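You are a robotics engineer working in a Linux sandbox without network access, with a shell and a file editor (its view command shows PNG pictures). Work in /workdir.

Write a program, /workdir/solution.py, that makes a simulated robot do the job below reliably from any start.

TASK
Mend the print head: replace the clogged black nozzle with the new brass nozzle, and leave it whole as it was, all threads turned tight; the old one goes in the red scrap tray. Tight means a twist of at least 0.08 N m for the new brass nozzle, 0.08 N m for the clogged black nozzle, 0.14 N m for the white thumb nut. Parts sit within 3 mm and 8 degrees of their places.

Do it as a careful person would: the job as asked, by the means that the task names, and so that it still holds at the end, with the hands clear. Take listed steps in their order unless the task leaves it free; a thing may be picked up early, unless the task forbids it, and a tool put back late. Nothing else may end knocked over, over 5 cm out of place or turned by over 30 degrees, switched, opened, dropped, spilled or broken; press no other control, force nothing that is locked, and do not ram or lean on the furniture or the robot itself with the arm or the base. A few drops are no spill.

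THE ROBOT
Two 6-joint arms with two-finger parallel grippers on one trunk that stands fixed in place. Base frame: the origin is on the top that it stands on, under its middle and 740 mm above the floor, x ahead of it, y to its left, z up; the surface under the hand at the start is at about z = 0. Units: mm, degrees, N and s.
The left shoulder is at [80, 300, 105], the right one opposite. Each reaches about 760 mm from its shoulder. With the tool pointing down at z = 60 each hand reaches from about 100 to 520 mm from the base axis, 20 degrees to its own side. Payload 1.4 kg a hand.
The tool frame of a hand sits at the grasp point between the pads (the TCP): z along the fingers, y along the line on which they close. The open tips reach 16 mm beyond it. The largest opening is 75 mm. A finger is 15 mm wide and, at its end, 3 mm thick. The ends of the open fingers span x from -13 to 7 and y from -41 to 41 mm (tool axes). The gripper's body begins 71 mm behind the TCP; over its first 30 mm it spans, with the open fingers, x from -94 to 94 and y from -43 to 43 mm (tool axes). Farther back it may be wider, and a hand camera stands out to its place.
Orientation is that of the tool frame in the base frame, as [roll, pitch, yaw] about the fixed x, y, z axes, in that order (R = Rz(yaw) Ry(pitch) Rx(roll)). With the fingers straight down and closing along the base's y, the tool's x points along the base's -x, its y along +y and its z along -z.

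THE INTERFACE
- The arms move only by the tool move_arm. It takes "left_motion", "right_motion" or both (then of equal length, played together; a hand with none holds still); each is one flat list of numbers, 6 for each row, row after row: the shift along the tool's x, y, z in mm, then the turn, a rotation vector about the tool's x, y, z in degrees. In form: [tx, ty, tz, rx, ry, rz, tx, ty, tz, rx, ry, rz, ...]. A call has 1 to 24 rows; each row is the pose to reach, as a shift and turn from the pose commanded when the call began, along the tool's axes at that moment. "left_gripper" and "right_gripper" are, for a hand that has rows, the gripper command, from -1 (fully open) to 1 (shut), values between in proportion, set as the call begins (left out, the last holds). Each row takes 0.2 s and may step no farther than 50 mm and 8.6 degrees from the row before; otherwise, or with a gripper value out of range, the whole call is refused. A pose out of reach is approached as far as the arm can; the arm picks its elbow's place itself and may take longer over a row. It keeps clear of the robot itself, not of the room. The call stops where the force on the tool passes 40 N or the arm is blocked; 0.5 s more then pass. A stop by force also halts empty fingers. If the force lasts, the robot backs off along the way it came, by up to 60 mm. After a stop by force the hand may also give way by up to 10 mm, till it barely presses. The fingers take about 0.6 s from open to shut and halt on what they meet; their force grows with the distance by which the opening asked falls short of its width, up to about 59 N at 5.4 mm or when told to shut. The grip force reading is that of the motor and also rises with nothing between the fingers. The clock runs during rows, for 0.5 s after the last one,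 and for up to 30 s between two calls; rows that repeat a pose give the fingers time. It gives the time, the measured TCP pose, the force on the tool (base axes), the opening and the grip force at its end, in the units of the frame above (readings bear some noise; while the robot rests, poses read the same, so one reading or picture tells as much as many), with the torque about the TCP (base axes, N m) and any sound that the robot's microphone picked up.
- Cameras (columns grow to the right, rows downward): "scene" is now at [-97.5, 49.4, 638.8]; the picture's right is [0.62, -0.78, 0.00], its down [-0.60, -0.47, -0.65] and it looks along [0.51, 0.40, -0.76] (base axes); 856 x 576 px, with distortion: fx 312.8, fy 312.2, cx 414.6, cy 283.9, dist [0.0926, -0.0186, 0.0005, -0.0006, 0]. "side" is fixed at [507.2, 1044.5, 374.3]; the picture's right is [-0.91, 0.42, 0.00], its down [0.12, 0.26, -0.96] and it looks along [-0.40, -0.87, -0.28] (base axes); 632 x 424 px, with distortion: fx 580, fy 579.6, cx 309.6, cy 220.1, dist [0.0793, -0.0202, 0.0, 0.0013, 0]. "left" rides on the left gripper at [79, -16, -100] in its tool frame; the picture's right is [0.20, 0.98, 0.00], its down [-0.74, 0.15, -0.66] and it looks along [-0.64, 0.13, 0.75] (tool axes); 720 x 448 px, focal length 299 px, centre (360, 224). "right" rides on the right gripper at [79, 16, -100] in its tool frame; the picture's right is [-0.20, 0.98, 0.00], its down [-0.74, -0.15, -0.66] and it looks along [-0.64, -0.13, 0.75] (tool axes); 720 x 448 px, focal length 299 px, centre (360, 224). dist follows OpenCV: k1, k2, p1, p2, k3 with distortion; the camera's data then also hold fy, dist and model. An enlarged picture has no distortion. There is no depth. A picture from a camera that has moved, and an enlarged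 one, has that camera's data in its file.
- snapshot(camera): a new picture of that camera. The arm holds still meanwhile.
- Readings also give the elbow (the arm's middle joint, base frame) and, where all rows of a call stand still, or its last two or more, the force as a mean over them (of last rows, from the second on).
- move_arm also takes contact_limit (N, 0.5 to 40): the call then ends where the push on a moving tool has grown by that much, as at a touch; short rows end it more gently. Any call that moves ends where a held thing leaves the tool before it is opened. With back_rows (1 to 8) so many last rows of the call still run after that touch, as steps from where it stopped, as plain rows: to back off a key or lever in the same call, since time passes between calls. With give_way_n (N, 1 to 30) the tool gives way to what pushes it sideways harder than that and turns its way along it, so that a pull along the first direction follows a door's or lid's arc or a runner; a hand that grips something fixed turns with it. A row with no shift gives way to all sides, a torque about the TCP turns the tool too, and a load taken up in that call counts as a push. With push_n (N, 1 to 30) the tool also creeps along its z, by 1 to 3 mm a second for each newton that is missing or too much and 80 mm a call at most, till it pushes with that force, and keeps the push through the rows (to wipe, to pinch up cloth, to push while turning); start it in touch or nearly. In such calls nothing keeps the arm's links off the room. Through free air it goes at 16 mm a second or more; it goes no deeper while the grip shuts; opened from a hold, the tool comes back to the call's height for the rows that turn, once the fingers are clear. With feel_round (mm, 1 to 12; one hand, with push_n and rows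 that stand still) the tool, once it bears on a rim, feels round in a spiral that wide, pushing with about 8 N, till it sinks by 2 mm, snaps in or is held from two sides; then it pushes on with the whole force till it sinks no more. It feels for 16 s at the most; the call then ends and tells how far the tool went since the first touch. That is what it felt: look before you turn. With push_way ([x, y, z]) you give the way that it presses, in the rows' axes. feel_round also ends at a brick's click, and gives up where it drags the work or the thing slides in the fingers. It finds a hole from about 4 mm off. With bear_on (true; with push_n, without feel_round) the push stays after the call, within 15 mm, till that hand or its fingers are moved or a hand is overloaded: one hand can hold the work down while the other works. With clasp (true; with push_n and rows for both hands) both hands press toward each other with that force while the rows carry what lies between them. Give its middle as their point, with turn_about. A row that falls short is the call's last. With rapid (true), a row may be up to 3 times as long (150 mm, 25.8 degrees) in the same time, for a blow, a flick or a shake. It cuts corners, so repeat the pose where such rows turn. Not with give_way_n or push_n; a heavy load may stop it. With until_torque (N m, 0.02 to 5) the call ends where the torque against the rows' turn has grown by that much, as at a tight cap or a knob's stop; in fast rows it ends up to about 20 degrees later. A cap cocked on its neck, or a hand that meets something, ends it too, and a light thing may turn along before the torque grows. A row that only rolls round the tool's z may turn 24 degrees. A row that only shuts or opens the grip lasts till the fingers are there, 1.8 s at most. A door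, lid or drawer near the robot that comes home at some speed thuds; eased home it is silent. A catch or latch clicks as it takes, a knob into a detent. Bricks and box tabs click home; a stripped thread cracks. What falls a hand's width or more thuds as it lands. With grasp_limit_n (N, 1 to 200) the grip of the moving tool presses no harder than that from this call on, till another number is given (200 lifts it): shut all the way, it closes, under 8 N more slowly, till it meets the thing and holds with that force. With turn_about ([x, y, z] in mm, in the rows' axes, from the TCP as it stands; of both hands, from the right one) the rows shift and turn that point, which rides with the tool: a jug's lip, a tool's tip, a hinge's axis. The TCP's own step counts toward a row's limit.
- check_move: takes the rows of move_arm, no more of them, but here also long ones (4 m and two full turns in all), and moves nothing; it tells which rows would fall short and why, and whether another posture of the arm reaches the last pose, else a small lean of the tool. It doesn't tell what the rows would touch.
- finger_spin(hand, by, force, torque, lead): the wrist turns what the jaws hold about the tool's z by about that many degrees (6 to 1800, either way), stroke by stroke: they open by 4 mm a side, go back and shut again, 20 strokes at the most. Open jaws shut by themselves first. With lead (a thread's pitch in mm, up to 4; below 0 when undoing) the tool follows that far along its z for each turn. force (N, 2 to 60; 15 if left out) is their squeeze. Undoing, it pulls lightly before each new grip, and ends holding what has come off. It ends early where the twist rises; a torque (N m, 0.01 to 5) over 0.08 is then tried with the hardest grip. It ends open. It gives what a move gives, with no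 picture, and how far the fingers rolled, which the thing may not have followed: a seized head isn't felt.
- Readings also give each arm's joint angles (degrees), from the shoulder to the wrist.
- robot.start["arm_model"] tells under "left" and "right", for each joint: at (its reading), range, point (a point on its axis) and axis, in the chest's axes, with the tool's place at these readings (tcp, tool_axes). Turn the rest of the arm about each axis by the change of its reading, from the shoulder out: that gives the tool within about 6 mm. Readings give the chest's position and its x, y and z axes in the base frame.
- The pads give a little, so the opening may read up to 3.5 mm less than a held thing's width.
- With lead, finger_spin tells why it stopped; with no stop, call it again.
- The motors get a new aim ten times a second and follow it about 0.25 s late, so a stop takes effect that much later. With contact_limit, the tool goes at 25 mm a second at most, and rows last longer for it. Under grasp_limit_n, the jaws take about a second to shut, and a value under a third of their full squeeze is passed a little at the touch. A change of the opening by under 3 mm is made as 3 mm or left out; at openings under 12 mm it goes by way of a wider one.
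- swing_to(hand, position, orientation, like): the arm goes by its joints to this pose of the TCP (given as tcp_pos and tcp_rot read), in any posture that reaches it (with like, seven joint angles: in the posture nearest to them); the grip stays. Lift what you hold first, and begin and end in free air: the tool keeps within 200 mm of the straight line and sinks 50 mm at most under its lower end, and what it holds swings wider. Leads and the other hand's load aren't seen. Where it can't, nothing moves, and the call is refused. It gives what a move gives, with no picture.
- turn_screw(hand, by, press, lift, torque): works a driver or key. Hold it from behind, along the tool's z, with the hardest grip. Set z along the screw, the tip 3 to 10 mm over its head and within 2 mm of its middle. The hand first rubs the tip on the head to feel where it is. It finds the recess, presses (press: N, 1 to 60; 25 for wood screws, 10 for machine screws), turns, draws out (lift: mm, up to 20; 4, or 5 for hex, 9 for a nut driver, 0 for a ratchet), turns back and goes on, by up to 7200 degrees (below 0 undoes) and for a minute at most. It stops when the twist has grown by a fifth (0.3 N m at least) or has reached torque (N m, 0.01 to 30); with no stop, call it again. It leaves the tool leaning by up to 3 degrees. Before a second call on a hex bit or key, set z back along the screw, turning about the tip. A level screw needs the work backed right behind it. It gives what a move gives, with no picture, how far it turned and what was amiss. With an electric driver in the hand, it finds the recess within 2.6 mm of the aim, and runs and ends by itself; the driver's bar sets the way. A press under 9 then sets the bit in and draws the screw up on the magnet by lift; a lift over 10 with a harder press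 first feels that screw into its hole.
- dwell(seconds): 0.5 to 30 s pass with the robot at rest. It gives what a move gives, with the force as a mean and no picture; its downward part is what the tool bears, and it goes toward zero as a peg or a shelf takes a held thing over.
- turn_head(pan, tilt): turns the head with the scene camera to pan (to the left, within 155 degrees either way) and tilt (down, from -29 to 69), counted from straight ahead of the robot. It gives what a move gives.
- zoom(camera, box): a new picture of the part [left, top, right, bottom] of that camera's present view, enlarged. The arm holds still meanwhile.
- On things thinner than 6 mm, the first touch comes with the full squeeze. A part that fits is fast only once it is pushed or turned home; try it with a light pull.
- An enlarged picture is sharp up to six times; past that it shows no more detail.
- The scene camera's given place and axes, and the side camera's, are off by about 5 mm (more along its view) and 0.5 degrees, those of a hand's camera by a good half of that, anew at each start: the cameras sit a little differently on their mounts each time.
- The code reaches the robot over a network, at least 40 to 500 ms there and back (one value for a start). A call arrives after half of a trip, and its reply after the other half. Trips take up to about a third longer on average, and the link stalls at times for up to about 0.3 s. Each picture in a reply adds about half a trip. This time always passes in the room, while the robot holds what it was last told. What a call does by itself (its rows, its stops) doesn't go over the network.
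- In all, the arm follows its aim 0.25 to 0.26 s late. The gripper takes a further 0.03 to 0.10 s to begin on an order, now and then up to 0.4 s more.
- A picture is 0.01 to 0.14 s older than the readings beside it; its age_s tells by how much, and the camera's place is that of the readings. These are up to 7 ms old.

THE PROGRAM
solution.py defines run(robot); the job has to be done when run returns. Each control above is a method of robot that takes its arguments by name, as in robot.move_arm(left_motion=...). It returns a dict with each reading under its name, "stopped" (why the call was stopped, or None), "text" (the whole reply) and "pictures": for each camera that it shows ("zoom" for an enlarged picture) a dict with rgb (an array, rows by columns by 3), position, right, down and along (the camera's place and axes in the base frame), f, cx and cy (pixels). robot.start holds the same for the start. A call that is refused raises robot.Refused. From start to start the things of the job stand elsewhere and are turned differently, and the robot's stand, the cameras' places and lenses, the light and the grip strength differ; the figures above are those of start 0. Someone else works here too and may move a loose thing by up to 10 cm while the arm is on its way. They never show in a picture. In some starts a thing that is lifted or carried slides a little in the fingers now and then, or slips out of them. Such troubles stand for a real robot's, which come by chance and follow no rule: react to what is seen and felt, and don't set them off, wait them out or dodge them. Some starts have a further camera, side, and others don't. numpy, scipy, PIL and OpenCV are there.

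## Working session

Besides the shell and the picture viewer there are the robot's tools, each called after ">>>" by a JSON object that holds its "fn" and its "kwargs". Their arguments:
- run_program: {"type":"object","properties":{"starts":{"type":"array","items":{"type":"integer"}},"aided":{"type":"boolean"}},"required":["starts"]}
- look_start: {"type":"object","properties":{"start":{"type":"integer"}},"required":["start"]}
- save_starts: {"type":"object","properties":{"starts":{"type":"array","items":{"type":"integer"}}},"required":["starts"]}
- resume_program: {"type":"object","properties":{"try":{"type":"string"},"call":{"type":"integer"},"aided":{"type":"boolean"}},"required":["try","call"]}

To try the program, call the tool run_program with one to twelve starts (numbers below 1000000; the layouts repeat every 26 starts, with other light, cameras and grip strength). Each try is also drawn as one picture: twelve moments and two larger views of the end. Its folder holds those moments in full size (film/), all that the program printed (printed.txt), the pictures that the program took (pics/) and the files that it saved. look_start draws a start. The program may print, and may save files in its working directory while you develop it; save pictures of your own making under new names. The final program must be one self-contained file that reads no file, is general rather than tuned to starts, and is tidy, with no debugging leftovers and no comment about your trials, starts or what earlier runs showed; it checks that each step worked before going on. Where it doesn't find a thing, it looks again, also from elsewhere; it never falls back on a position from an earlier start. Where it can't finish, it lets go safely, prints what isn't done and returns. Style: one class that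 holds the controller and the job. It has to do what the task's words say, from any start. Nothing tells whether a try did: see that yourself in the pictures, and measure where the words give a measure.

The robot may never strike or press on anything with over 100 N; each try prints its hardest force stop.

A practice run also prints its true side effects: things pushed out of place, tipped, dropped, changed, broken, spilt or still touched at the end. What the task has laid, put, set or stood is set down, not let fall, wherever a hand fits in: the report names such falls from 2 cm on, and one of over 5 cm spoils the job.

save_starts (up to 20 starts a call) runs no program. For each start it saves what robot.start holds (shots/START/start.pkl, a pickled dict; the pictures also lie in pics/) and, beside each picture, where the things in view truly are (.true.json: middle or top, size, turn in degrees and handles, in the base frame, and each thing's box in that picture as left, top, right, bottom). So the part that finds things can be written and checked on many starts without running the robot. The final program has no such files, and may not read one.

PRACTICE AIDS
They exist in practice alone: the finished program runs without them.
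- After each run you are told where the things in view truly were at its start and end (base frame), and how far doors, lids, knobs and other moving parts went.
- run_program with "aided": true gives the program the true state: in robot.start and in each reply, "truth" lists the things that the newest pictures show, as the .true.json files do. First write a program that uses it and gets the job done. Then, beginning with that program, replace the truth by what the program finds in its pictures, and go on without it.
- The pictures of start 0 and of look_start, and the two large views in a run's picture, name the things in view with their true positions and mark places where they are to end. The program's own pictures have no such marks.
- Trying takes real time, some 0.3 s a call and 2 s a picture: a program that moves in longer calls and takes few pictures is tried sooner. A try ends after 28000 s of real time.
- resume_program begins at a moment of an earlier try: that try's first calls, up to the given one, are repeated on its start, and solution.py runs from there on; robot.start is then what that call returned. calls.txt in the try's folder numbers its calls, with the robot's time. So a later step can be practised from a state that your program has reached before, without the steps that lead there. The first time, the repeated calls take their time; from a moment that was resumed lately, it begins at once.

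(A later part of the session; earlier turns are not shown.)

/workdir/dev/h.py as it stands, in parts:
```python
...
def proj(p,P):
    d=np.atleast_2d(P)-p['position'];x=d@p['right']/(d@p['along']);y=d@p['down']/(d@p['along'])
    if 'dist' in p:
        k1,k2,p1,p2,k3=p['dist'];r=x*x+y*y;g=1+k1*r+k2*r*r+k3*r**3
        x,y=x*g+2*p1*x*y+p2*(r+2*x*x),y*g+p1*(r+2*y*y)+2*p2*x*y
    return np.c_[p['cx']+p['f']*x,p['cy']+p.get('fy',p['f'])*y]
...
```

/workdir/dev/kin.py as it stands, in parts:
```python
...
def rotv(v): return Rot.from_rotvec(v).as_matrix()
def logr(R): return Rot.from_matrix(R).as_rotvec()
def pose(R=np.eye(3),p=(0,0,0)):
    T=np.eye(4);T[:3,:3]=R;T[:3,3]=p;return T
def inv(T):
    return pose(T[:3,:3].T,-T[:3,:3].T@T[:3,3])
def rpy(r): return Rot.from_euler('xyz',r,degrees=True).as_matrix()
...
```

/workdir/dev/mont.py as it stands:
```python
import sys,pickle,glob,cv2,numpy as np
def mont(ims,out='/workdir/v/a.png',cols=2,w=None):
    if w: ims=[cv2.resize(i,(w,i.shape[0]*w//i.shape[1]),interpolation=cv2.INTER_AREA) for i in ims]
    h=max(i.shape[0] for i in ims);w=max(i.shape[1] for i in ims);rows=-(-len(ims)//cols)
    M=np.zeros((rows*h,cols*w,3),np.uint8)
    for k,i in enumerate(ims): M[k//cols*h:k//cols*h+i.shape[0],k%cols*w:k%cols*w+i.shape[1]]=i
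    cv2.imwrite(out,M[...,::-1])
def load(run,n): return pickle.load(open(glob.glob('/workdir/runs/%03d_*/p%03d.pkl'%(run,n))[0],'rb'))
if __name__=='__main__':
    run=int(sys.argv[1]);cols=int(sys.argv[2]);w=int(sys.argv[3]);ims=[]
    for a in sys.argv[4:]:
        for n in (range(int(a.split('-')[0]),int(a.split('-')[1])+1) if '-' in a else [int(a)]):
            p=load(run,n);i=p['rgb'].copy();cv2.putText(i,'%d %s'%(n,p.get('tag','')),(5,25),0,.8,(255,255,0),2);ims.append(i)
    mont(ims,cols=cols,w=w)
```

>>> {"fn": "run_program", "kwargs": {"starts": [1,2], "aided": true}}

```text
start 1: the program ran to its end; ended at 30 s after 43 calls; force stops 0; side effects: none; picture: runs/006_start1/film.png
truly, at the start (base frame, mm): fan duct middle [287.0, 317.0, 90.0], turned -135.0 degrees; new brass nozzle middle [132.0, 200.0, 9.0], turned -22.0 degrees; heater sock middle [299.0, 329.0, 80.0], turned -135.0 degrees; white thumb nut middle [269.0, 299.0, 105.0], turned -135.0 degrees; clogged black nozzle middle [299.0, 329.0, 86.0], turned -135.0 degrees; red scrap tray inside top [433.0, 566.0, 4.0], turned -145.0 degrees; print head leaflet middle [527.0, 148.0, 133.0], turned -132.0 degrees; brass brush middle [194.0, -363.0, 9.0], turned -123.0 degrees; red scrap tray middle [433.0, 566.0, 14.0], turned -145.0 degrees; nozzle stand middle [156.0, 114.0, 9.0], turned -128.0 degrees
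truly, at the end (base frame, mm): fan duct middle [287.0, 317.0, 90.0], turned -135.0 degrees; new brass nozzle middle [132.0, 200.0, 9.0], turned -22.0 degrees; heater sock middle [299.0, 329.0, 80.0], turned -135.0 degrees; white thumb nut middle [269.0, 299.0, 105.0], turned -135.0 degrees; clogged black nozzle middle [299.0, 329.0, 86.0], turned -135.0 degrees; red scrap tray inside top [433.0, 566.0, 4.0], turned -145.0 degrees; brass brush middle [194.0, -363.0, 9.0], turned -123.0 degrees; nozzle stand middle [156.0, 114.0, 9.0], turned -128.0 degrees; print head leaflet middle [527.0, 148.0, 133.0], turned -132.0 degrees; red scrap tray middle [433.0, 566.0, 14.0], turned -145.0 degrees
taken dict_keys(['stopped', 'text', 'taken', 'truth', 'pictures'])
0 2.8 [277.5, 315.0, 149.9] [-179.7, -0.5, -175.2] F [4.1, -1.5, 1.4] T [0.01, 0.02, 0.04] w 75.2 0.0 []
45 4.9 [281.0, 310.2, 150.0] [-180.0, -0.3, -131.6] F [3.0, -0.5, -0.7] T [-0.01, -0.01, -0.1] w 75.2 0.2 []
90 7.1 [289.0, 307.8, 150.5] [-179.9, -0.1, -86.8] F [4.2, -0.2, 2.5] T [-0.01, -0.04, -0.06] w 75.2 0.0 []
115 8.8 [292.6, 308.0, 150.5] [-179.7, -0.3, -61.5] F [3.9, 2.9, 2.7] T [0.01, -0.03, -0.04] w 75.2 0.1 []
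60 11.1 [281.3, 308.2, 149.8] [179.9, -0.3, -114.8] F [-4.8, 0.3, -3.3] T [-0.06, 0.04, 0.07] w 75.2 0.0 []
0 13.6 [276.9, 316.3, 149.9] [-179.7, -0.2, -175.0] F [-3.8, -0.3, -1.6] T [0.03, 0.02, 0.07] w 75.2 0.1 []
-45 15.8 [279.8, 322.3, 149.1] [-179.7, 0.0, 140.3] F [4.9, 0.2, 2.0] T [-0.05, -0.02, 0.06] w 75.2 0.0 []
-90 17.9 [286.6, 326.0, 150.2] [179.8, 0.3, 95.2] F [4.2, -0.3, 2.7] T [-0.09, -0.05, 0.05] w 75.2 0.1 []
-115 19.6 [291.3, 325.3, 149.3] [179.6, 0.2, 69.9] F [4.9, -1.7, 3.3] T [-0.08, -0.03, 0.05] w 75.2 0.0 []
-50 22.3 [278.3, 324.9, 149.6] [-179.6, 0.0, 133.4] F [-5.0, -0.4, -3.5] T [-0.02, 0.04, -0.03] w 75.2 0.1 []
0 24.8 [276.2, 317.0, 149.7] [-179.9, -0.1, -176.5] F [1.1, -0.5, -0.3] T [-0.04, 0.03, -0.08] w 75.2 0.1 []
 29.8 [276.6, 317.4, 149.8] [-179.8, -0.1, -176.3] F [0.2, -0.4, 0.2] T [-0.03, 0.02, -0.05] w 0.0 39.2 []

start 2: the program ran to its end; ended at 40 s after 43 calls; force stops 0; side effects: none; picture: runs/006_start2/film.png
truly, at the start (base frame, mm): fan duct middle [320.0, -349.0, 90.0], turned -45.0 degrees; new brass nozzle middle [246.0, -391.0, 9.0], turned 38.0 degrees; heater sock middle [308.0, -337.0, 80.0], turned -45.0 degrees; white thumb nut middle [337.0, -367.0, 105.0], turned -45.0 degrees; clogged black nozzle middle [308.0, -337.0, 86.0], turned -45.0 degrees; red scrap tray inside top [122.0, -96.0, 4.0], turned -71.0 degrees; mug middle [180.0, 363.0, 48.0], turned 155.0 degrees; print head leaflet middle [484.0, -114.0, 133.0], turned -38.0 degrees; nozzle stand middle [481.0, -443.0, 9.0], turned -14.0 degrees; red scrap tray middle [122.0, -96.0, 14.0], turned -71.0 degrees
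truly, at the end (base frame, mm): fan duct middle [320.0, -349.0, 90.0], turned -45.0 degrees; new brass nozzle middle [246.0, -391.0, 9.0], turned 38.0 degrees; heater sock middle [308.0, -337.0, 80.0], turned -45.0 degrees; white thumb nut middle [337.0, -367.0, 105.0], turned -45.0 degrees; clogged black nozzle middle [308.0, -337.0, 86.0], turned -45.0 degrees; red scrap tray inside top [122.0, -96.0, 4.0], turned -71.0 degrees; mug middle [180.0, 363.0, 48.0], turned 155.0 degrees; nozzle stand middle [481.0, -443.0, 9.0], turned -14.0 degrees; print head leaflet middle [484.0, -114.0, 133.0], turned -38.0 degrees; red scrap tray middle [122.0, -96.0, 14.0], turned -71.0 degrees
taken dict_keys(['stopped', 'text', 'taken', 'truth', 'pictures'])
0 3.5 [310.1, -345.3, 149.0] [179.7, -0.4, 168.9] F [6.0, -0.5, 2.8] T [0.08, 0.04, -0.06] w 74.9 0.0 []
45 6.3 [311.5, -354.1, 150.0] [179.6, 0.0, -146.5] F [5.1, -1.4, 1.7] T [0.03, 0.0, -0.06] w 74.9 0.1 []
90 9.1 [316.8, -358.1, 149.9] [179.8, 0.3, -101.3] F [6.0, 0.3, 3.0] T [0.01, 0.03, -0.07] w 74.9 0.1 []
115 11.5 [321.6, -359.1, 149.5] [180.0, 0.4, -76.4] F [-1.5, 1.2, -0.6] T [0.03, -0.03, -0.06] w 74.9 0.0 []
60 14.6 [313.9, -355.6, 149.5] [179.6, 0.1, -129.7] F [-5.1, 1.3, -3.6] T [0.07, -0.02, 0.04] w 74.9 0.0 []
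0 17.8 [311.7, -346.2, 150.3] [179.8, 0.2, 170.3] F [-0.9, 0.3, -0.6] T [0.09, -0.05, 0.06] w 74.9 0.1 []
-45 20.6 [315.8, -340.9, 149.8] [179.8, -0.2, 125.3] F [5.1, -0.6, 3.0] T [0.01, -0.02, 0.06] w 74.9 0.1 []
-90 23.4 [322.2, -338.5, 150.0] [-179.8, -0.3, 80.3] F [5.8, -0.8, 2.6] T [-0.02, 0.0, 0.05] w 74.9 0.1 []
-115 25.8 [326.8, -340.9, 150.2] [-179.9, -0.2, 55.2] F [4.7, -2.0, 2.7] T [0.04, 0.03, 0.05] w 74.9 0.0 []
-50 29.2 [314.8, -340.5, 149.9] [179.9, -0.3, 118.4] F [-6.0, 0.4, -3.3] T [0.02, -0.03, -0.06] w 74.9 0.1 []
0 32.2 [310.0, -347.2, 149.8] [179.7, 0.0, 168.3] F [1.7, -0.7, 0.2] T [0.0, -0.02, -0.06] w 74.9 0.0 []
 39.1 [310.4, -346.3, 149.7] [179.8, 0.0, 169.1] F [-2.4, -0.3, -1.7] T [0.06, -0.03, 0.0] w 0.0 44.3 []
```

```bash
cd /workdir; sed -i "s|def load(run,n): .*|def load(run,n):\n    r,s=(str(run)+':*').split(':')[:2]\n    return pickle.load(open(glob.glob('/workdir/runs/%03d_start%s/p%03d.pkl'%(int(r),s,n))[0],'rb'))|; s|run=int(sys.argv\[1\])|run=sys.argv[1]|" dev/mont.py; python3 dev/mont.py 6:1 2 720 0 1 2 4 6 14 16 23
```

```text
(no output)
```

View /workdir/v/a.png

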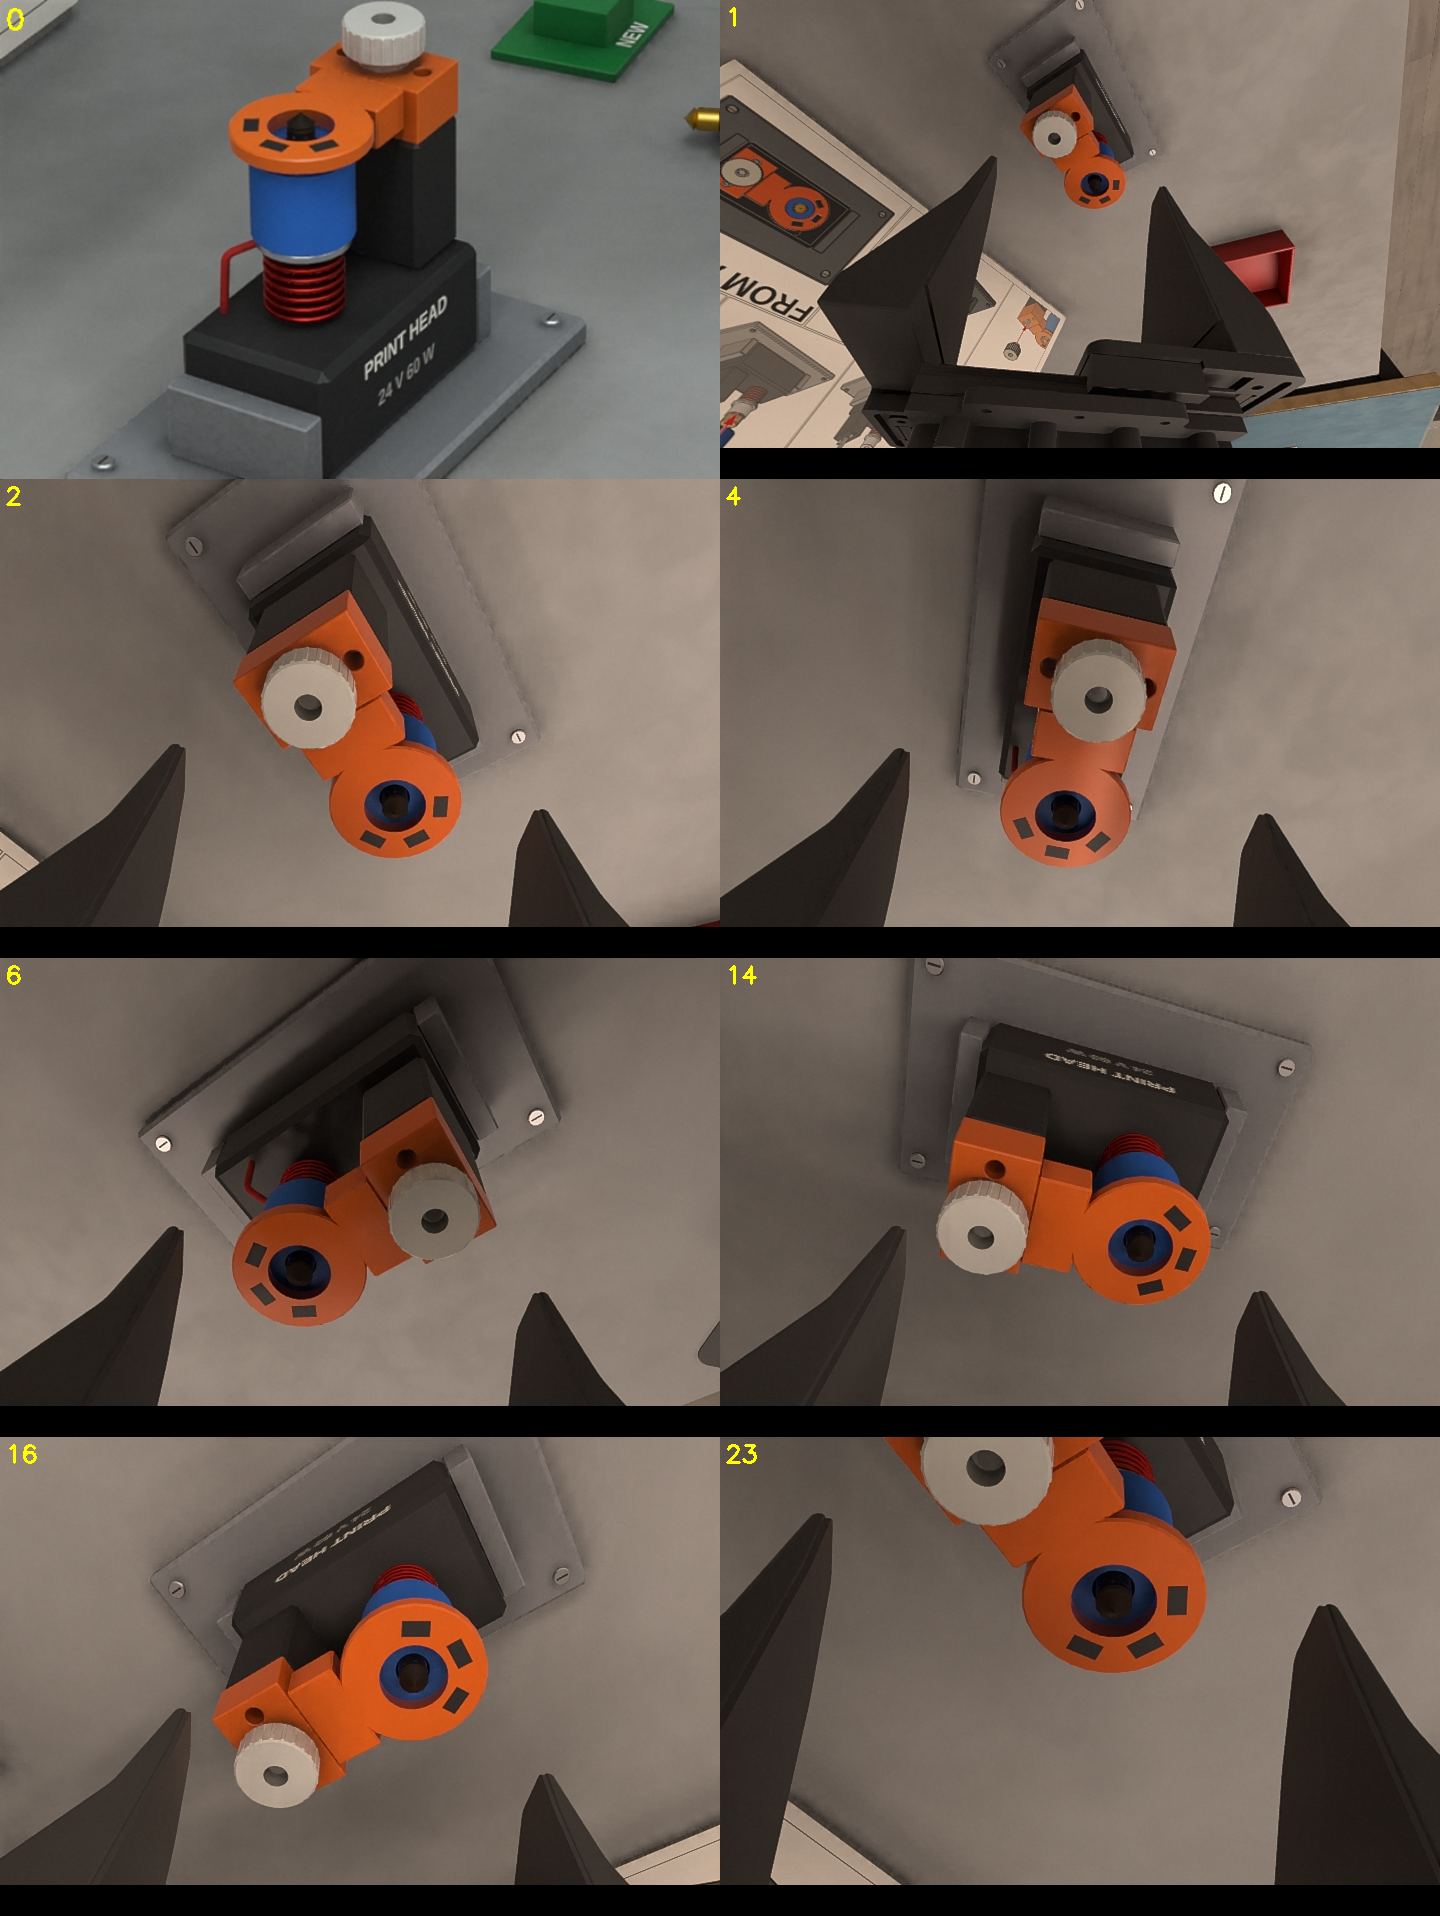

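```bash
cd /workdir; cat > dev/tri.py <<'E'
import sys;sys.path.insert(0,'/workdir/dev')
from h import *;from mont import *
from scipy.optimize import least_squares
# head frame: x nozzle->nut. side 'm' is the lettered side
obs={
0:dict(noz=(301,114),nut=(383,17),s_nm=(552,319),s_zp=(103,462),hole_m=(423,72),hole_p=(340,52),blk_bot=(416,145),post_bot=(416,268),body_z_m=(330,384),body_z_p=(184,345),clamp_zm=(319,428),clamp_zp=(168,392),body_n_m=(476,250),plate_nm=(586,322),body_top_zm=(322,370)),
2:dict(noz=(395,323),nut=(308,228),s_np=(194,67),s_zm=(519,258),hole_m=(354,181)),
4:dict(noz=(346,336),nut=(378,221),s_nm=(502,14),s_zp=(254,299)),
6:dict(noz=(300,311),nut=(434,263),s_zp=(163,186),s_nm=(537,159),hole_p=(406,200)),
14:dict(noz=(420,290),nut=(260,279),s_nm=(215,7),s_zm=(566,110),s_np=(197,203),hole_m=(275,211)),
16:dict(noz=(413,237),nut=(275,339),s_nm=(177,152),s_zm=(561,139),hole_m=(254,278)),
}
P={n:load('6:1',n) for n in obs}
W=pose(rpy([0,0,-135]),[299.4,328.8,0])
def f(x,k,dims=None):
    p=dict(P[k]);
    if k==0:
        return None
    R=rotv(x[:3]);
    for a in('right','down','along'):p[a]=R@p[a]
    p['position']=p['position']+x[3:6]
    return p
def pts(d): return dict(noz=(0,0,102),nut=(42,0,111),s_nm=(d[0],-d[2],d[3]),s_np=(d[0],d[2],d[3]),s_zm=(d[1],-d[2],d[3]),s_zp=(d[1],d[2],d[3]),hole_m=(42,-d[4],98),hole_p=(42,d[4],98))
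ks=[2,4,6,14,16]
def res(x):
    d=pts(x[:5]);o=[]
    for i,k in enumerate(ks):
        p=f(x[5+6*i:11+6*i],k)
        for n,u in obs[k].items(): o+=list(proj(p,W[:3,:3]@d[n]+W[:3,3])[0]-u)
        o+=list(x[5+6*i:11+6*i]*[10,10,10,.03,.03,.03])
    return o
s=least_squares(res,np.r_[80,-50,30,9,12,np.zeros(30)]);print(s.x[:5],np.abs(s.fun).max())
for i in range(5):print(np.degrees(s.x[5+6*i:8+6*i]),s.x[8+6*i:11+6*i])
p=P[0];print(p['rgb'].shape,p['f'])
def bp(p,u,ax,val,sh=np.zeros(2)):
    u=np.array(u)*632/720+sh;d=p['along']+p['right']*(u[0]-p['cx'])/p['f']+p['down']*(u[1]-p['cy'])/p['f']
    o=W[:3,:3].T@(p['position']-W[:3,3]);d=W[:3,:3].T@d;return o+d*(val-o[ax])/d[ax]
sh=proj(p,W[:3,:3]@[0,0,102]+W[:3,3])[0]-np.array(obs[0]['noz'])*632/720
for n,u in obs[0].items(): print(n,[bp(p,u,1,y,sh) for y in (-15,-22,22)],bp(p,u,2,8,sh))
E
python3 dev/tri.py
```

```text
[  48.76 -100.58   34.29  -10.34   10.02] 43.14817780323608
[ 9.61 -7.04 -2.12] [ -9.8  -19.13 -20.9 ]
[ 7.33 -8.32 -1.8 ] [-17.84  -8.03 -24.48]
[  7.05 -11.72  -4.55] [-40.73 -13.32 -13.06]
[12.79 -7.94  0.12] [-13.26 -36.75  -5.78]
[25.76 -4.88 24.13] [-25.97 -91.97   0.97]
(421, 632, 3) 3205.6
noz [array([-23.53, -15.  , 116.88]), array([-34.48, -22.  , 123.82]), array([34.36, 22.  , 80.23])] [148.42  94.91   8.  ]
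nut [array([ 16.95, -15.  , 126.68]), array([  5.35, -22.  , 133.46]), array([78.25, 22.  , 90.86])] [220.03 107.57   8.  ]
s_nm [array([112.57, -15.  , -15.27]), array([ 99.45, -22.  ,  -6.22]), array([181.95,  22.  , -63.08])] [ 78.81 -33.     8.  ]
s_zp [array([-114.8 ,  -15.  ,   64.64]), array([-124.3 ,  -22.  ,   72.41]), array([-64.63,  22.  ,  23.57])] [-45.6   36.03   8.  ]
hole_m [array([ 37.34, -15.  , 101.42]), array([ 25.42, -22.  , 108.6 ]), array([100.36,  22.  ,  63.46])] [192.44  76.05   8.  ]
hole_p [array([ -4.45, -15.  , 125.98]), array([-15.7 , -22.  , 132.77]), array([55.05, 22.  , 90.09])] [191.16 106.64   8.  ]
blk_bot [array([ 33.47, -15.  ,  81.05]), array([ 21.61, -22.  ,  88.56]), array([96.17, 22.  , 41.37])] [148.9   53.12   8.  ]
post_bot [array([ 33.14, -15.  ,  42.91]), array([ 21.28, -22.  ,  51.03]), array([95.81, 22.  ,  0.01])] [84.13 15.11  8.  ]
body_z_m [array([-12.09, -15.  ,  30.32]), array([-23.22, -22.  ,  38.64]), array([ 46.76,  22.  , -13.64])] [17.79  3.78  8.  ]
body_z_p [array([-79.02, -15.  ,  78.32]), array([-89.09, -22.  ,  85.87]), array([-25.82,  22.  ,  38.41])] [14.71 50.19  8.  ]
clamp_zm [array([-17.97, -15.  ,  19.77]), array([-29.01, -22.  ,  28.25]), array([ 40.39,  22.  , -25.09])] [-2.66 -5.29  8.  ]
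clamp_zp [array([-86.65, -15.  ,  68.91]), array([-96.59, -22.  ,  76.61]), array([-34.1 ,  22.  ,  28.21])] [-8.01 40.37  8.  ]
body_n_m [array([ 66.46, -15.  ,  31.77]), array([ 54.07, -22.  ,  40.06]), array([131.94,  22.  , -12.08])] [101.95   5.06   8.  ]
plate_nm [array([134.54, -15.  , -27.91]), array([121.06, -22.  , -18.67]), array([205.77,  22.  , -76.8 ])] [ 82.2  -42.18   8.  ]
body_top_zm [array([-15.93, -15.  ,  36.78]), array([-27., -22.,  45.]), array([42.6 , 22.  , -6.64])] [22.87  9.53  8.  ]
```

```bash
cd /workdir; cat >> dev/tri.py <<'E'
d=pts([79,-45,34,9,12])
for k in ks:
    print(k,P[k]['rgb'].shape,P[k]['f'],P[k]['cx'],P[k]['cy'],P[k]['box'],P[k]['position'],[(n,proj(P[k],W[:3,:3]@d[n]+W[:3,3])[0].round(),u) for n,u in obs[k].items()])
E
python3 dev/tri.py | tail -5
```

```text
2 (448, 720, 3) 641.1 363.2 411.6 [191, 32, 526, 241] [201.4 293.  252.6] [('noz', array([388., 346.]), (395, 323)), ('nut', array([308., 239.]), (308, 228)), ('s_np', array([187.,  61.]), (194, 67)), ('s_zm', array([504., 265.]), (519, 258)), ('hole_m', array([353., 193.]), (354, 181))]
4 (448, 720, 3) 641.1 367.5 415.8 [189, 30, 524, 239] [241.2 240.9 252.5] [('noz', array([343., 351.]), (346, 336)), ('nut', array([385., 230.]), (378, 221)), ('s_nm', array([510.,  17.]), (502, 14)), ('s_zp', array([247., 293.]), (254, 299))]
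6 (448, 720, 3) 644.2 362.2 415.7 [192, 31, 526, 239] [309.8 230.9 252.5] [('noz', array([307., 325.]), (300, 311)), ('nut', array([450., 272.]), (434, 263)), ('s_zp', array([174., 175.]), (163, 186)), ('s_nm', array([550., 166.]), (537, 159)), ('hole_p', array([424., 209.]), (406, 200))]
14 (448, 720, 3) 638.1 363.2 413.9 [190, 30, 527, 240] [209.3 361.1 251.2] [('noz', array([418., 318.]), (420, 290)), ('nut', array([262., 295.]), (260, 279)), ('s_nm', array([210.,  19.]), (215, 7)), ('s_zm', array([552., 134.]), (566, 110)), ('s_np', array([186., 210.]), (197, 203)), ('hole_m', array([278., 230.]), (275, 211))]
16 (448, 720, 3) 640.9 368.6 417.9 [188, 29, 524, 238] [263.4 403.3 251.4] [('noz', array([418., 273.]), (413, 237)), ('nut', array([279., 356.]), (275, 339)), ('s_nm', array([174., 169.]), (177, 152)), ('s_zm', array([484., -19.]), (561, 139)), ('hole_m', array([260., 297.]), (254, 278))]
```

```bash
cd /workdir; cat > dev/vis.py <<'E'
import numpy as np, cv2
from types import SimpleNamespace as Bag
from scipy.spatial import ConvexHull
from kin import *

GREY,BLACK,WHITE,STEEL=(120,118,115),(40,39,38),(185,182,178),(112,112,116)
ORANGE,BLUE,RED,GREEN,BRASS=(200,88,35),(30,75,150),(140,25,25),(25,110,50),(165,120,30)

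def unit(v): return v/np.linalg.norm(v,axis=-1,keepdims=True)
def place(T,P): return np.asarray(P,float)@T[:3,:3].T+T[:3,3]

def solid(points,colour,weight=1.0):
    hull=ConvexHull(np.asarray(points,float));n=hull.equations[:,:3];edges=[]
    for i,(tri,near) in enumerate(zip(hull.simplices,hull.neighbors)):
        for k,j in enumerate(near):
            if j>i and n[i]@n[j]<0.99999:
                edges.append([*hull.points[np.delete(tri,k)],n[i],n[j]])
    c=hull.points.mean(0)
    return Bag(planes=np.unique(hull.equations.round(6)+0.0,axis=0),edges=np.array(edges),points=hull.points[hull.vertices],
               colour=np.log(np.array(colour)+10.),weight=weight,centre=c,radius=np.linalg.norm(hull.points-c,axis=1).max())
def box(x,y,z,colour,weight=1.0,chamfer=0.0):
    cuts=np.ones((3,3))*chamfer-np.eye(3)*chamfer
    return solid([(x[i]+c[0]*(1-2*i),y[j]+c[1]*(1-2*j),z[k]+c[2]*(1-2*k)) for i in(0,1) for j in(0,1) for k in(0,1) for c in cuts],colour,weight)
def lathe(profile,colour,at=(0,0),weight=1.0,n=40):
    a=np.arange(n)*2*np.pi/n
    return solid(np.vstack([np.c_[at[0]+r*np.cos(a),at[1]+r*np.sin(a),np.full(n,z)] for r,z in profile]),colour,weight)
def rod(r,z,colour,at=(0,0),weight=1.0,n=40): return lathe([(r,z[0]),(r,z[1])],colour,at,weight,n)

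def camera(p):
    return pose(Rot.from_matrix(np.c_[p['right'],p['down'],p['along']]).as_matrix(),p['position'])
def pixels(p,X):
    x=X[...,:2]/np.maximum(X[...,2:],1.)
    if 'dist' in p:
        r=(x*x).sum(-1,keepdims=True);x=x*(1+p['dist'][0]*r+p['dist'][1]*r*r)
    return x*[p['f'],p.get('fy',p['f'])]+[p['cx'],p['cy']]

def cast(things,rays):
    "things: (solids, pose in the camera). Nearest hit of each ray: depth, normal, colour"
    depth=np.full(len(rays),np.inf);normal=np.zeros((len(rays),3));colour=np.tile(np.log(np.array(GREY)+10.),(len(rays),1))
    for solids,T in things:
        eye=-T[:3,:3].T@T[:3,3];D=rays@T[:3,:3]
        for s in solids:
            c=s.centre-eye;near=np.flatnonzero(c@c-(D@c)**2<s.radius**2)
            if not len(near): continue
            slope=D[near]@s.planes[:,:3].T;t=-(s.planes[:,:3]@eye+s.planes[:,3])/np.where(np.abs(slope)<1e-12,1e-12,slope)
            enter=np.where(slope<0,t,-np.inf);t0=enter.max(1)
            hit=(t0<np.where(slope>=0,t,np.inf).min(1))&(t0>0)&(t0<depth[near])
            i=near[hit];depth[i]=t0[hit];colour[i]=s.colour;normal[i]=s.planes[enter[hit].argmax(1),:3]@T[:3,:3].T
    return depth,normal,colour

def outline(p,solids,T,others=(),count=700):
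    "visible edge points of the solids posed at T in the camera"
    eye=-T[:3,:3].T@T[:3,3];A=[];B=[];W=[];S=[]
    for k,s in enumerate(solids):
        if s.weight<=0: continue
        a,b,n1,n2=s.edges.transpose(1,0,2);f1=((eye-a)*n1).sum(1)>0;f2=((eye-a)*n2).sum(1)>0
        keep=(f1!=f2)|(f1&((n1*n2).sum(1)<0.8))
        A.append(a[keep]);B.append(b[keep]);W.append(np.full(keep.sum(),s.weight));S.append(np.full(keep.sum(),k))
    A,B,W,S=map(np.concatenate,(A,B,W,S))
    run=np.r_[0,np.cumsum(np.linalg.norm(B-A,axis=1))];at=(np.arange(2*count)+.5)*run[-1]/(2*count)
    i=np.searchsorted(run,at)-1;P=A[i]+(B[i]-A[i])*((at-run[i])/np.diff(run)[i])[:,None]
    X=place(T,P);u=pixels(p,X);h,w=p['rgb'].shape[:2]
    ok=(X[:,2]>20)&(u>4).all(1)&(u<[w-5,h-5]).all(1);i,P,X,u=i[ok],P[ok],X[ok],u[ok]
    along=unit(B[i]-A[i])@T[:3,:3].T;ray=unit(X);side=unit(np.cross(along,ray)+1e-9);dist=np.linalg.norm(X,axis=1)
    things=[(solids,T),*others];gap=np.maximum(1.5/p['f'],.25/dist)[:,None]
    d1,n1,c1=cast(things,unit(ray+side*gap));d2,n2,c2=cast(things,unit(ray-side*gap));d0=cast(things,ray)[0]
    step=c1-c2;flat=(np.abs(step).sum(1)<1e-6)&((n1*n2).sum(1)>.9)
    ok=(d0>dist-.3)&(np.minimum(d1,d2)>dist-4)&~flat&(np.abs((along*ray).sum(1))<.97)
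    n=unit(pixels(p,X+side*.1)-u+1e-12);t=unit(pixels(p,X+along*.1)-u+1e-12);n=unit(n-t*(n*t).sum(1,keepdims=True)+1e-12)
    step=step-.5*step.mean(1,keepdims=True);size=np.linalg.norm(step,axis=1);signed=size>.25
    way=np.where(signed[:,None],step/np.maximum(size,1e-9)[:,None],3**-.5)
    return Bag(P=P[ok],n=n[ok],way=way[ok],signed=signed[ok],weight=(W[i]*np.where(signed,1,.6))[ok],solid=S[i][ok],size=size[ok])

def tones(p,blur):
    key=('tones',blur)
    if key not in p:
        L=np.log(cv2.GaussianBlur(p['rgb'].astype(np.float32),(0,0),blur)+10)
        p[key]=L-.5*L.mean(2,keepdims=True)
    return p[key]

def profiles(p,E,u,reach,blur):
    "edge response along each point's normal, at offsets -reach..reach"
    s=np.arange(-reach-1,reach+2);t=np.c_[-E.n[:,1],E.n[:,0]];L=0
    for k in(-1.5,0,1.5):
        g=(u+t*k*blur)[:,None]+s[:,None]*E.n[:,None]-.5
        L=L+cv2.remap(tones(p,blur),g.astype(np.float32),None,cv2.INTER_LINEAR,borderMode=cv2.BORDER_REPLICATE)/3
    g=((L[:,2:]-L[:,:-2])*E.way[:,None]).sum(2)*np.hypot(blur,1)*1.25
    return np.where(E.signed[:,None],np.maximum(g,0),np.abs(g))

def motion(p,E,T):
    "pixel positions of the edge points, and their shift along the normal per unit of the thing's own shift and turn"
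    X=place(T,E.P);u=pixels(p,X)
    G=np.stack([((pixels(p,X+T[:3,k]*.05)-u)*E.n).sum(1)/.05 for k in range(3)],1)
    return u,np.c_[G,np.cross(E.P,G)]
def nudge(T,x): return T@pose(rotv(x[3:]),x[:3])
def offset(T0,T):
    D=inv(T0)@T;return np.r_[D[:3,3],logr(D[:3,:3])]

def match(p,E,T,reach,blur=1.0):
    u,J=motion(p,E,T);g=profiles(p,E,u,reach+1,blur);s=np.arange(-reach,reach+1);m=g[:,1:-1]
    peak=(m>=g[:,:-2])&(m>g[:,2:]);full=np.where(E.signed,.25*E.size,.05)[:,None]
    score=peak*(m/(m+full))*np.exp(-.5*(s/(.6*reach))**2);k=score.argmax(1);i=np.arange(len(k))
    a,b,c=g[i,k],g[i,k+1],g[i,k+2]
    r=s[k]+np.clip(.5*(a-c)/np.minimum(a-2*b+c,-1e-9),-.5,.5)
    strength=peak[i,k]*b**2/(b**2+full[:,0]**2)
    return r,J,strength

def refine(p,solids,T,cov,others=(),reaches=(10,6,4,3,3),T0=None):
    T0=T if T0 is None else T0;prior=np.linalg.inv(cov)
    for n,reach in enumerate(reaches):
        if n%2==0: E=outline(p,solids,T,others)
        if len(E.P)<15: return Bag(T=T,info=np.zeros((6,6)),seen=0.,count=0)
        r,J,strength=match(p,E,T,reach,1.0 if reach<8 else 2.0);x=np.zeros(6);scale=max(.35*reach,.8)
        for _ in range(5):
            w=E.weight*strength/(1+((r-J@x)/scale)**2)**2*min(1,60/len(r))/scale**2
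            info=(J.T*w)@J;x=np.linalg.solve(info+prior,(J.T*w)@r-prior@offset(T0,T))
        T=nudge(T,x)
    good=strength*np.exp(-.5*((r-J@x)/1.5)**2)
    return Bag(T=T,info=info,seen=(good*E.weight).sum()/E.weight.sum(),count=len(r),E=E,good=good)

def search(p,solids,T,cov,others=(),n=1500,rng=np.random.default_rng(0)):
    "coarse search of the poses that cov allows"
    mean=np.zeros(6);C=cov.copy();prior=np.linalg.inv(cov);h,w=p['rgb'].shape[:2]
    for it in range(7):
        Tm=nudge(T,mean);E=outline(p,solids,Tm,others,200)
        if len(E.P)<10: break
        u,J=motion(p,E,Tm);spread=np.sqrt(np.mean(((J@C)*J).sum(1)))
        if spread<2: break
        blur=float(np.clip(2**np.round(np.log2(spread/4)),1,8));L=tones(p,blur)
        gx=cv2.Sobel(L,cv2.CV_32F,1,0)*blur*.3;gy=cv2.Sobel(L,cv2.CV_32F,0,1)*blur*.3
        x=mean+rng.standard_normal((n,6))@np.linalg.cholesky(C).T;x[0]=mean
        X=place(T,np.einsum('kij,nj->kni',rotv(x[:,3:]),E.P)+x[:,None,:3]);g=(pixels(p,X)-.5).astype(np.float32)
        a=(cv2.remap(gx,g,None,cv2.INTER_NEAREST)*(E.n[:,:1]*E.way).astype(np.float32)+cv2.remap(gy,g,None,cv2.INTER_NEAREST)*(E.n[:,1:]*E.way).astype(np.float32)).sum(2)
        a=np.where(E.signed,a,np.abs(a));full=np.where(E.signed,.5*E.size,.15)
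        score=(a/(np.abs(a)+full))@(E.weight*np.where(E.signed,1,.4))/E.weight.sum()-.002*((x@prior)*x).sum(1)
        best=x[np.argsort(-score)[:n//30]];k=np.linspace(2,.2,len(best));k/=k.sum()
        mean=k@best;C=1.3*((best-mean).T*k)@(best-mean)+.05*C
    return nudge(T,mean)

def track(p,solids,T,cov,others=()):
    return refine(p,solids,search(p,solids,T,cov,others),cov,others,T0=T)

def draw(p,fits,scale=1):
    im=cv2.resize(p['rgb'],None,fx=scale,fy=scale,interpolation=cv2.INTER_CUBIC)
    for f in fits:
        if f.count:
            for u,g in zip(pixels(p,place(f.T,f.E.P))*scale,f.good):
                cv2.circle(im,(int(u[0]),int(u[1])),1,(0,255,0) if g>.4 else (255,0,255),-1 if scale>1 else 0)
    return im
def camcov(T,mm,deg):
    "covariance of a thing's pose when the camera is uncertain"
    R=T[:3,:3].T;t=T[:3,3];K=np.array([[0,-t[2],t[1]],[t[2],0,-t[0]],[-t[1],t[0],0]])
    A=np.block([[R,-R@K],[np.zeros((3,3)),R]]);return A@np.diag([mm**2]*3+[np.radians(deg)**2]*3)@A.T
E
cat > dev/model.py <<'E'
from vis import *
D0=dict(px0=-53,px1=87,py=42,pz=8,sx0=-45,sx1=79,sy=34,sr=3.5,sz=9.5,bx0=-25,bx1=58,by=23,bz=43,bc=3,cx0=-32,cx1=-25.5,cx2=58.5,cx3=65,cy=24,cz=30,
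 qx0=31,qx1=53,qy=14,hr=11,dr=19,dz=94,di=8.5,ax0=18,ax1=30,ay=11,az=84,kx0=31,kx1=53,ky=15,hy=11,hrr=2.5,vr=13.5,vw=2.2,vl=3,va=50,nr=11,nz=102,ni=3.2,kr=14,kz=66)
def head(d):
    d=Bag(**d)
    base=[box((d.px0,d.px1),(-d.py,d.py),(0,d.pz),STEEL,.7),box((d.bx0,d.bx1),(-d.by,d.by),(d.pz-d.bc,d.bz),BLACK,chamfer=d.bc),
      box((d.cx0,d.cx1),(-d.cy,d.cy),(d.pz,d.cz),STEEL),box((d.cx2,d.cx3),(-d.cy,d.cy),(d.pz,d.cz),STEEL),
      box((d.qx0,d.qx1),(-d.qy,d.qy),(d.bz,82),BLACK),rod(d.hr,(d.bz,64),RED,weight=0)]
    base+=[rod(d.sr,(d.pz,d.sz),STEEL,(x,y),2,16) for x in(d.sx0,d.sx1) for y in(-d.sy,d.sy)]
    duct=[rod(d.dr,(d.dz,98),ORANGE),rod(d.di,(97,98.05),(30,40,70)),box((d.ax0,d.ax1),(-d.ay,d.ay),(d.az,98),ORANGE),box((d.kx0,d.kx1),(-d.ky,d.ky),(82,98),ORANGE)]
    duct+=[rod(d.hrr,(97,98.05),(70,35,20),(42,y),n=16) for y in(-d.hy,d.hy)]
    for a in(-d.va,0,d.va):
        duct.append(solid(place(pose(rpy([0,0,180+a])),[(d.vr+i*d.vw,j*d.vl,z) for i in(-1,1) for j in(-1,1) for z in(97,98.05)]),BLACK))
    nut=[rod(d.nr,(d.nz,111),WHITE,(42,0)),rod(d.ni,(110,111.05),(110,108,105),(42,0),n=20)]
    sock=[rod(d.kr,(d.kz,93),BLUE)]
    return base+duct+nut+sock
E
cat > dev/t2.py <<'E'
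import sys,time;sys.path.insert(0,'/workdir/dev')
from model import *;from mont import *
np.set_printoptions(precision=2,suppress=True,linewidth=200)
M=head(D0);ims=[];out=[]
for run,W in(('6:1',pose(rpy([0,0,-135]),[299,329,0])),('6:2',pose(rpy([0,0,-45]),[307.7,-337.2,0]))):
  for n in [0]+list(range(2,23,2)):
    p=load(run,n);T=inv(camera(p))@W;t=time.time()
    f=track(p,M,T,camcov(T,5,3 if n else .6));print(run,n,round(f.seen,2),f.count,offset(camera(p),W@inv(f.T))*[1,1,1,57,57,57],round(time.time()-t,2))
    ims.append(draw(p,[f]));out.append((run,n,f.T))
pickle.dump(out,open('/workdir/dev/fits.pkl','wb'))
mont([ims[i] for i in(0,1,3,7,12,15)])
E
python3 dev/t2.py
```

```text
6:1 0 0.4 757 [ 0.84 -0.28 -0.73 -0.04  0.32  0.03] 0.21
6:1 2 0.5 607 [ 4.21  0.35  0.44 -0.73 -2.    1.55] 0.25
6:1 4 0.49 646 [ 3.87  2.19 -0.18  0.01 -1.54  2.26] 0.22
6:1 6 0.49 652 [ 1.1   3.05 -2.08  0.28  0.16  2.5 ] 0.25
6:1 8 0.46 754 [ 1.74  1.5  -0.55 -0.7   0.16  2.77] 0.24
6:1 10 0.48 634 [ 4.49  2.15 -0.07 -0.14 -1.1   1.96] 0.24
6:1 12 0.49 611 [ 4.91  0.95  0.52 -0.8  -1.76  1.39] 0.21
6:1 14 0.43 730 [ 1.98  3.03  2.69 -0.39 -1.01  1.09] 0.27
6:1 16 0.46 662 [ 8.54  0.35  3.39 -1.48 -2.92  1.02] 0.25
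6:1 18 0.52 577 [ 7.64 -0.74  4.78 -2.33 -2.38  1.67] 0.25
6:1 20 0.42 728 [ 3.05  4.2   1.54 -0.25 -1.59  1.13] 0.28
6:1 22 0.48 613 [ 5.02 -0.4   0.35 -1.   -2.24  1.42] 0.22
6:2 0 0.49 747 [-0.76  0.52 -1.67 -0.29 -0.04 -0.27] 0.18
6:2 2 0.38 644 [ 1.17 -0.76 -3.92 -0.04 -1.34 -1.73] 0.23
6:2 4 0.4 742 [ 0.55  4.21 -1.15  2.39 -1.32 -1.52] 0.26
6:2 6 0.37 698 [ 1.5   7.46 -3.49  3.84 -1.06 -0.92] 0.32
6:2 8 0.4 649 [-1.84  5.75 -6.98  2.59  0.6  -0.39] 0.25
6:2 10 0.43 774 [ 1.84  5.15 -5.78  2.11 -1.23 -1.74] 0.23
6:2 12 0.38 622 [ 0.98 -0.2  -3.61 -0.01 -1.2  -1.62] 0.22
6:2 14 0.37 616 [-1.94 -0.53 -0.01 -0.38 -0.07 -0.93] 0.25
6:2 16 0.35 727 [-2.9  -1.66  2.83 -0.89  0.69  0.54] 0.28
6:2 18 0.37 775 [-3.63 -1.57 -0.12 -1.12  1.5   1.39] 0.29
6:2 20 0.38 610 [-1.95 -0.52  1.01 -0.65 -0.33 -0.34] 0.25
6:2 22 0.38 641 [ 0.6  -0.92 -4.37 -0.37 -1.63 -1.5 ] 0.21
```

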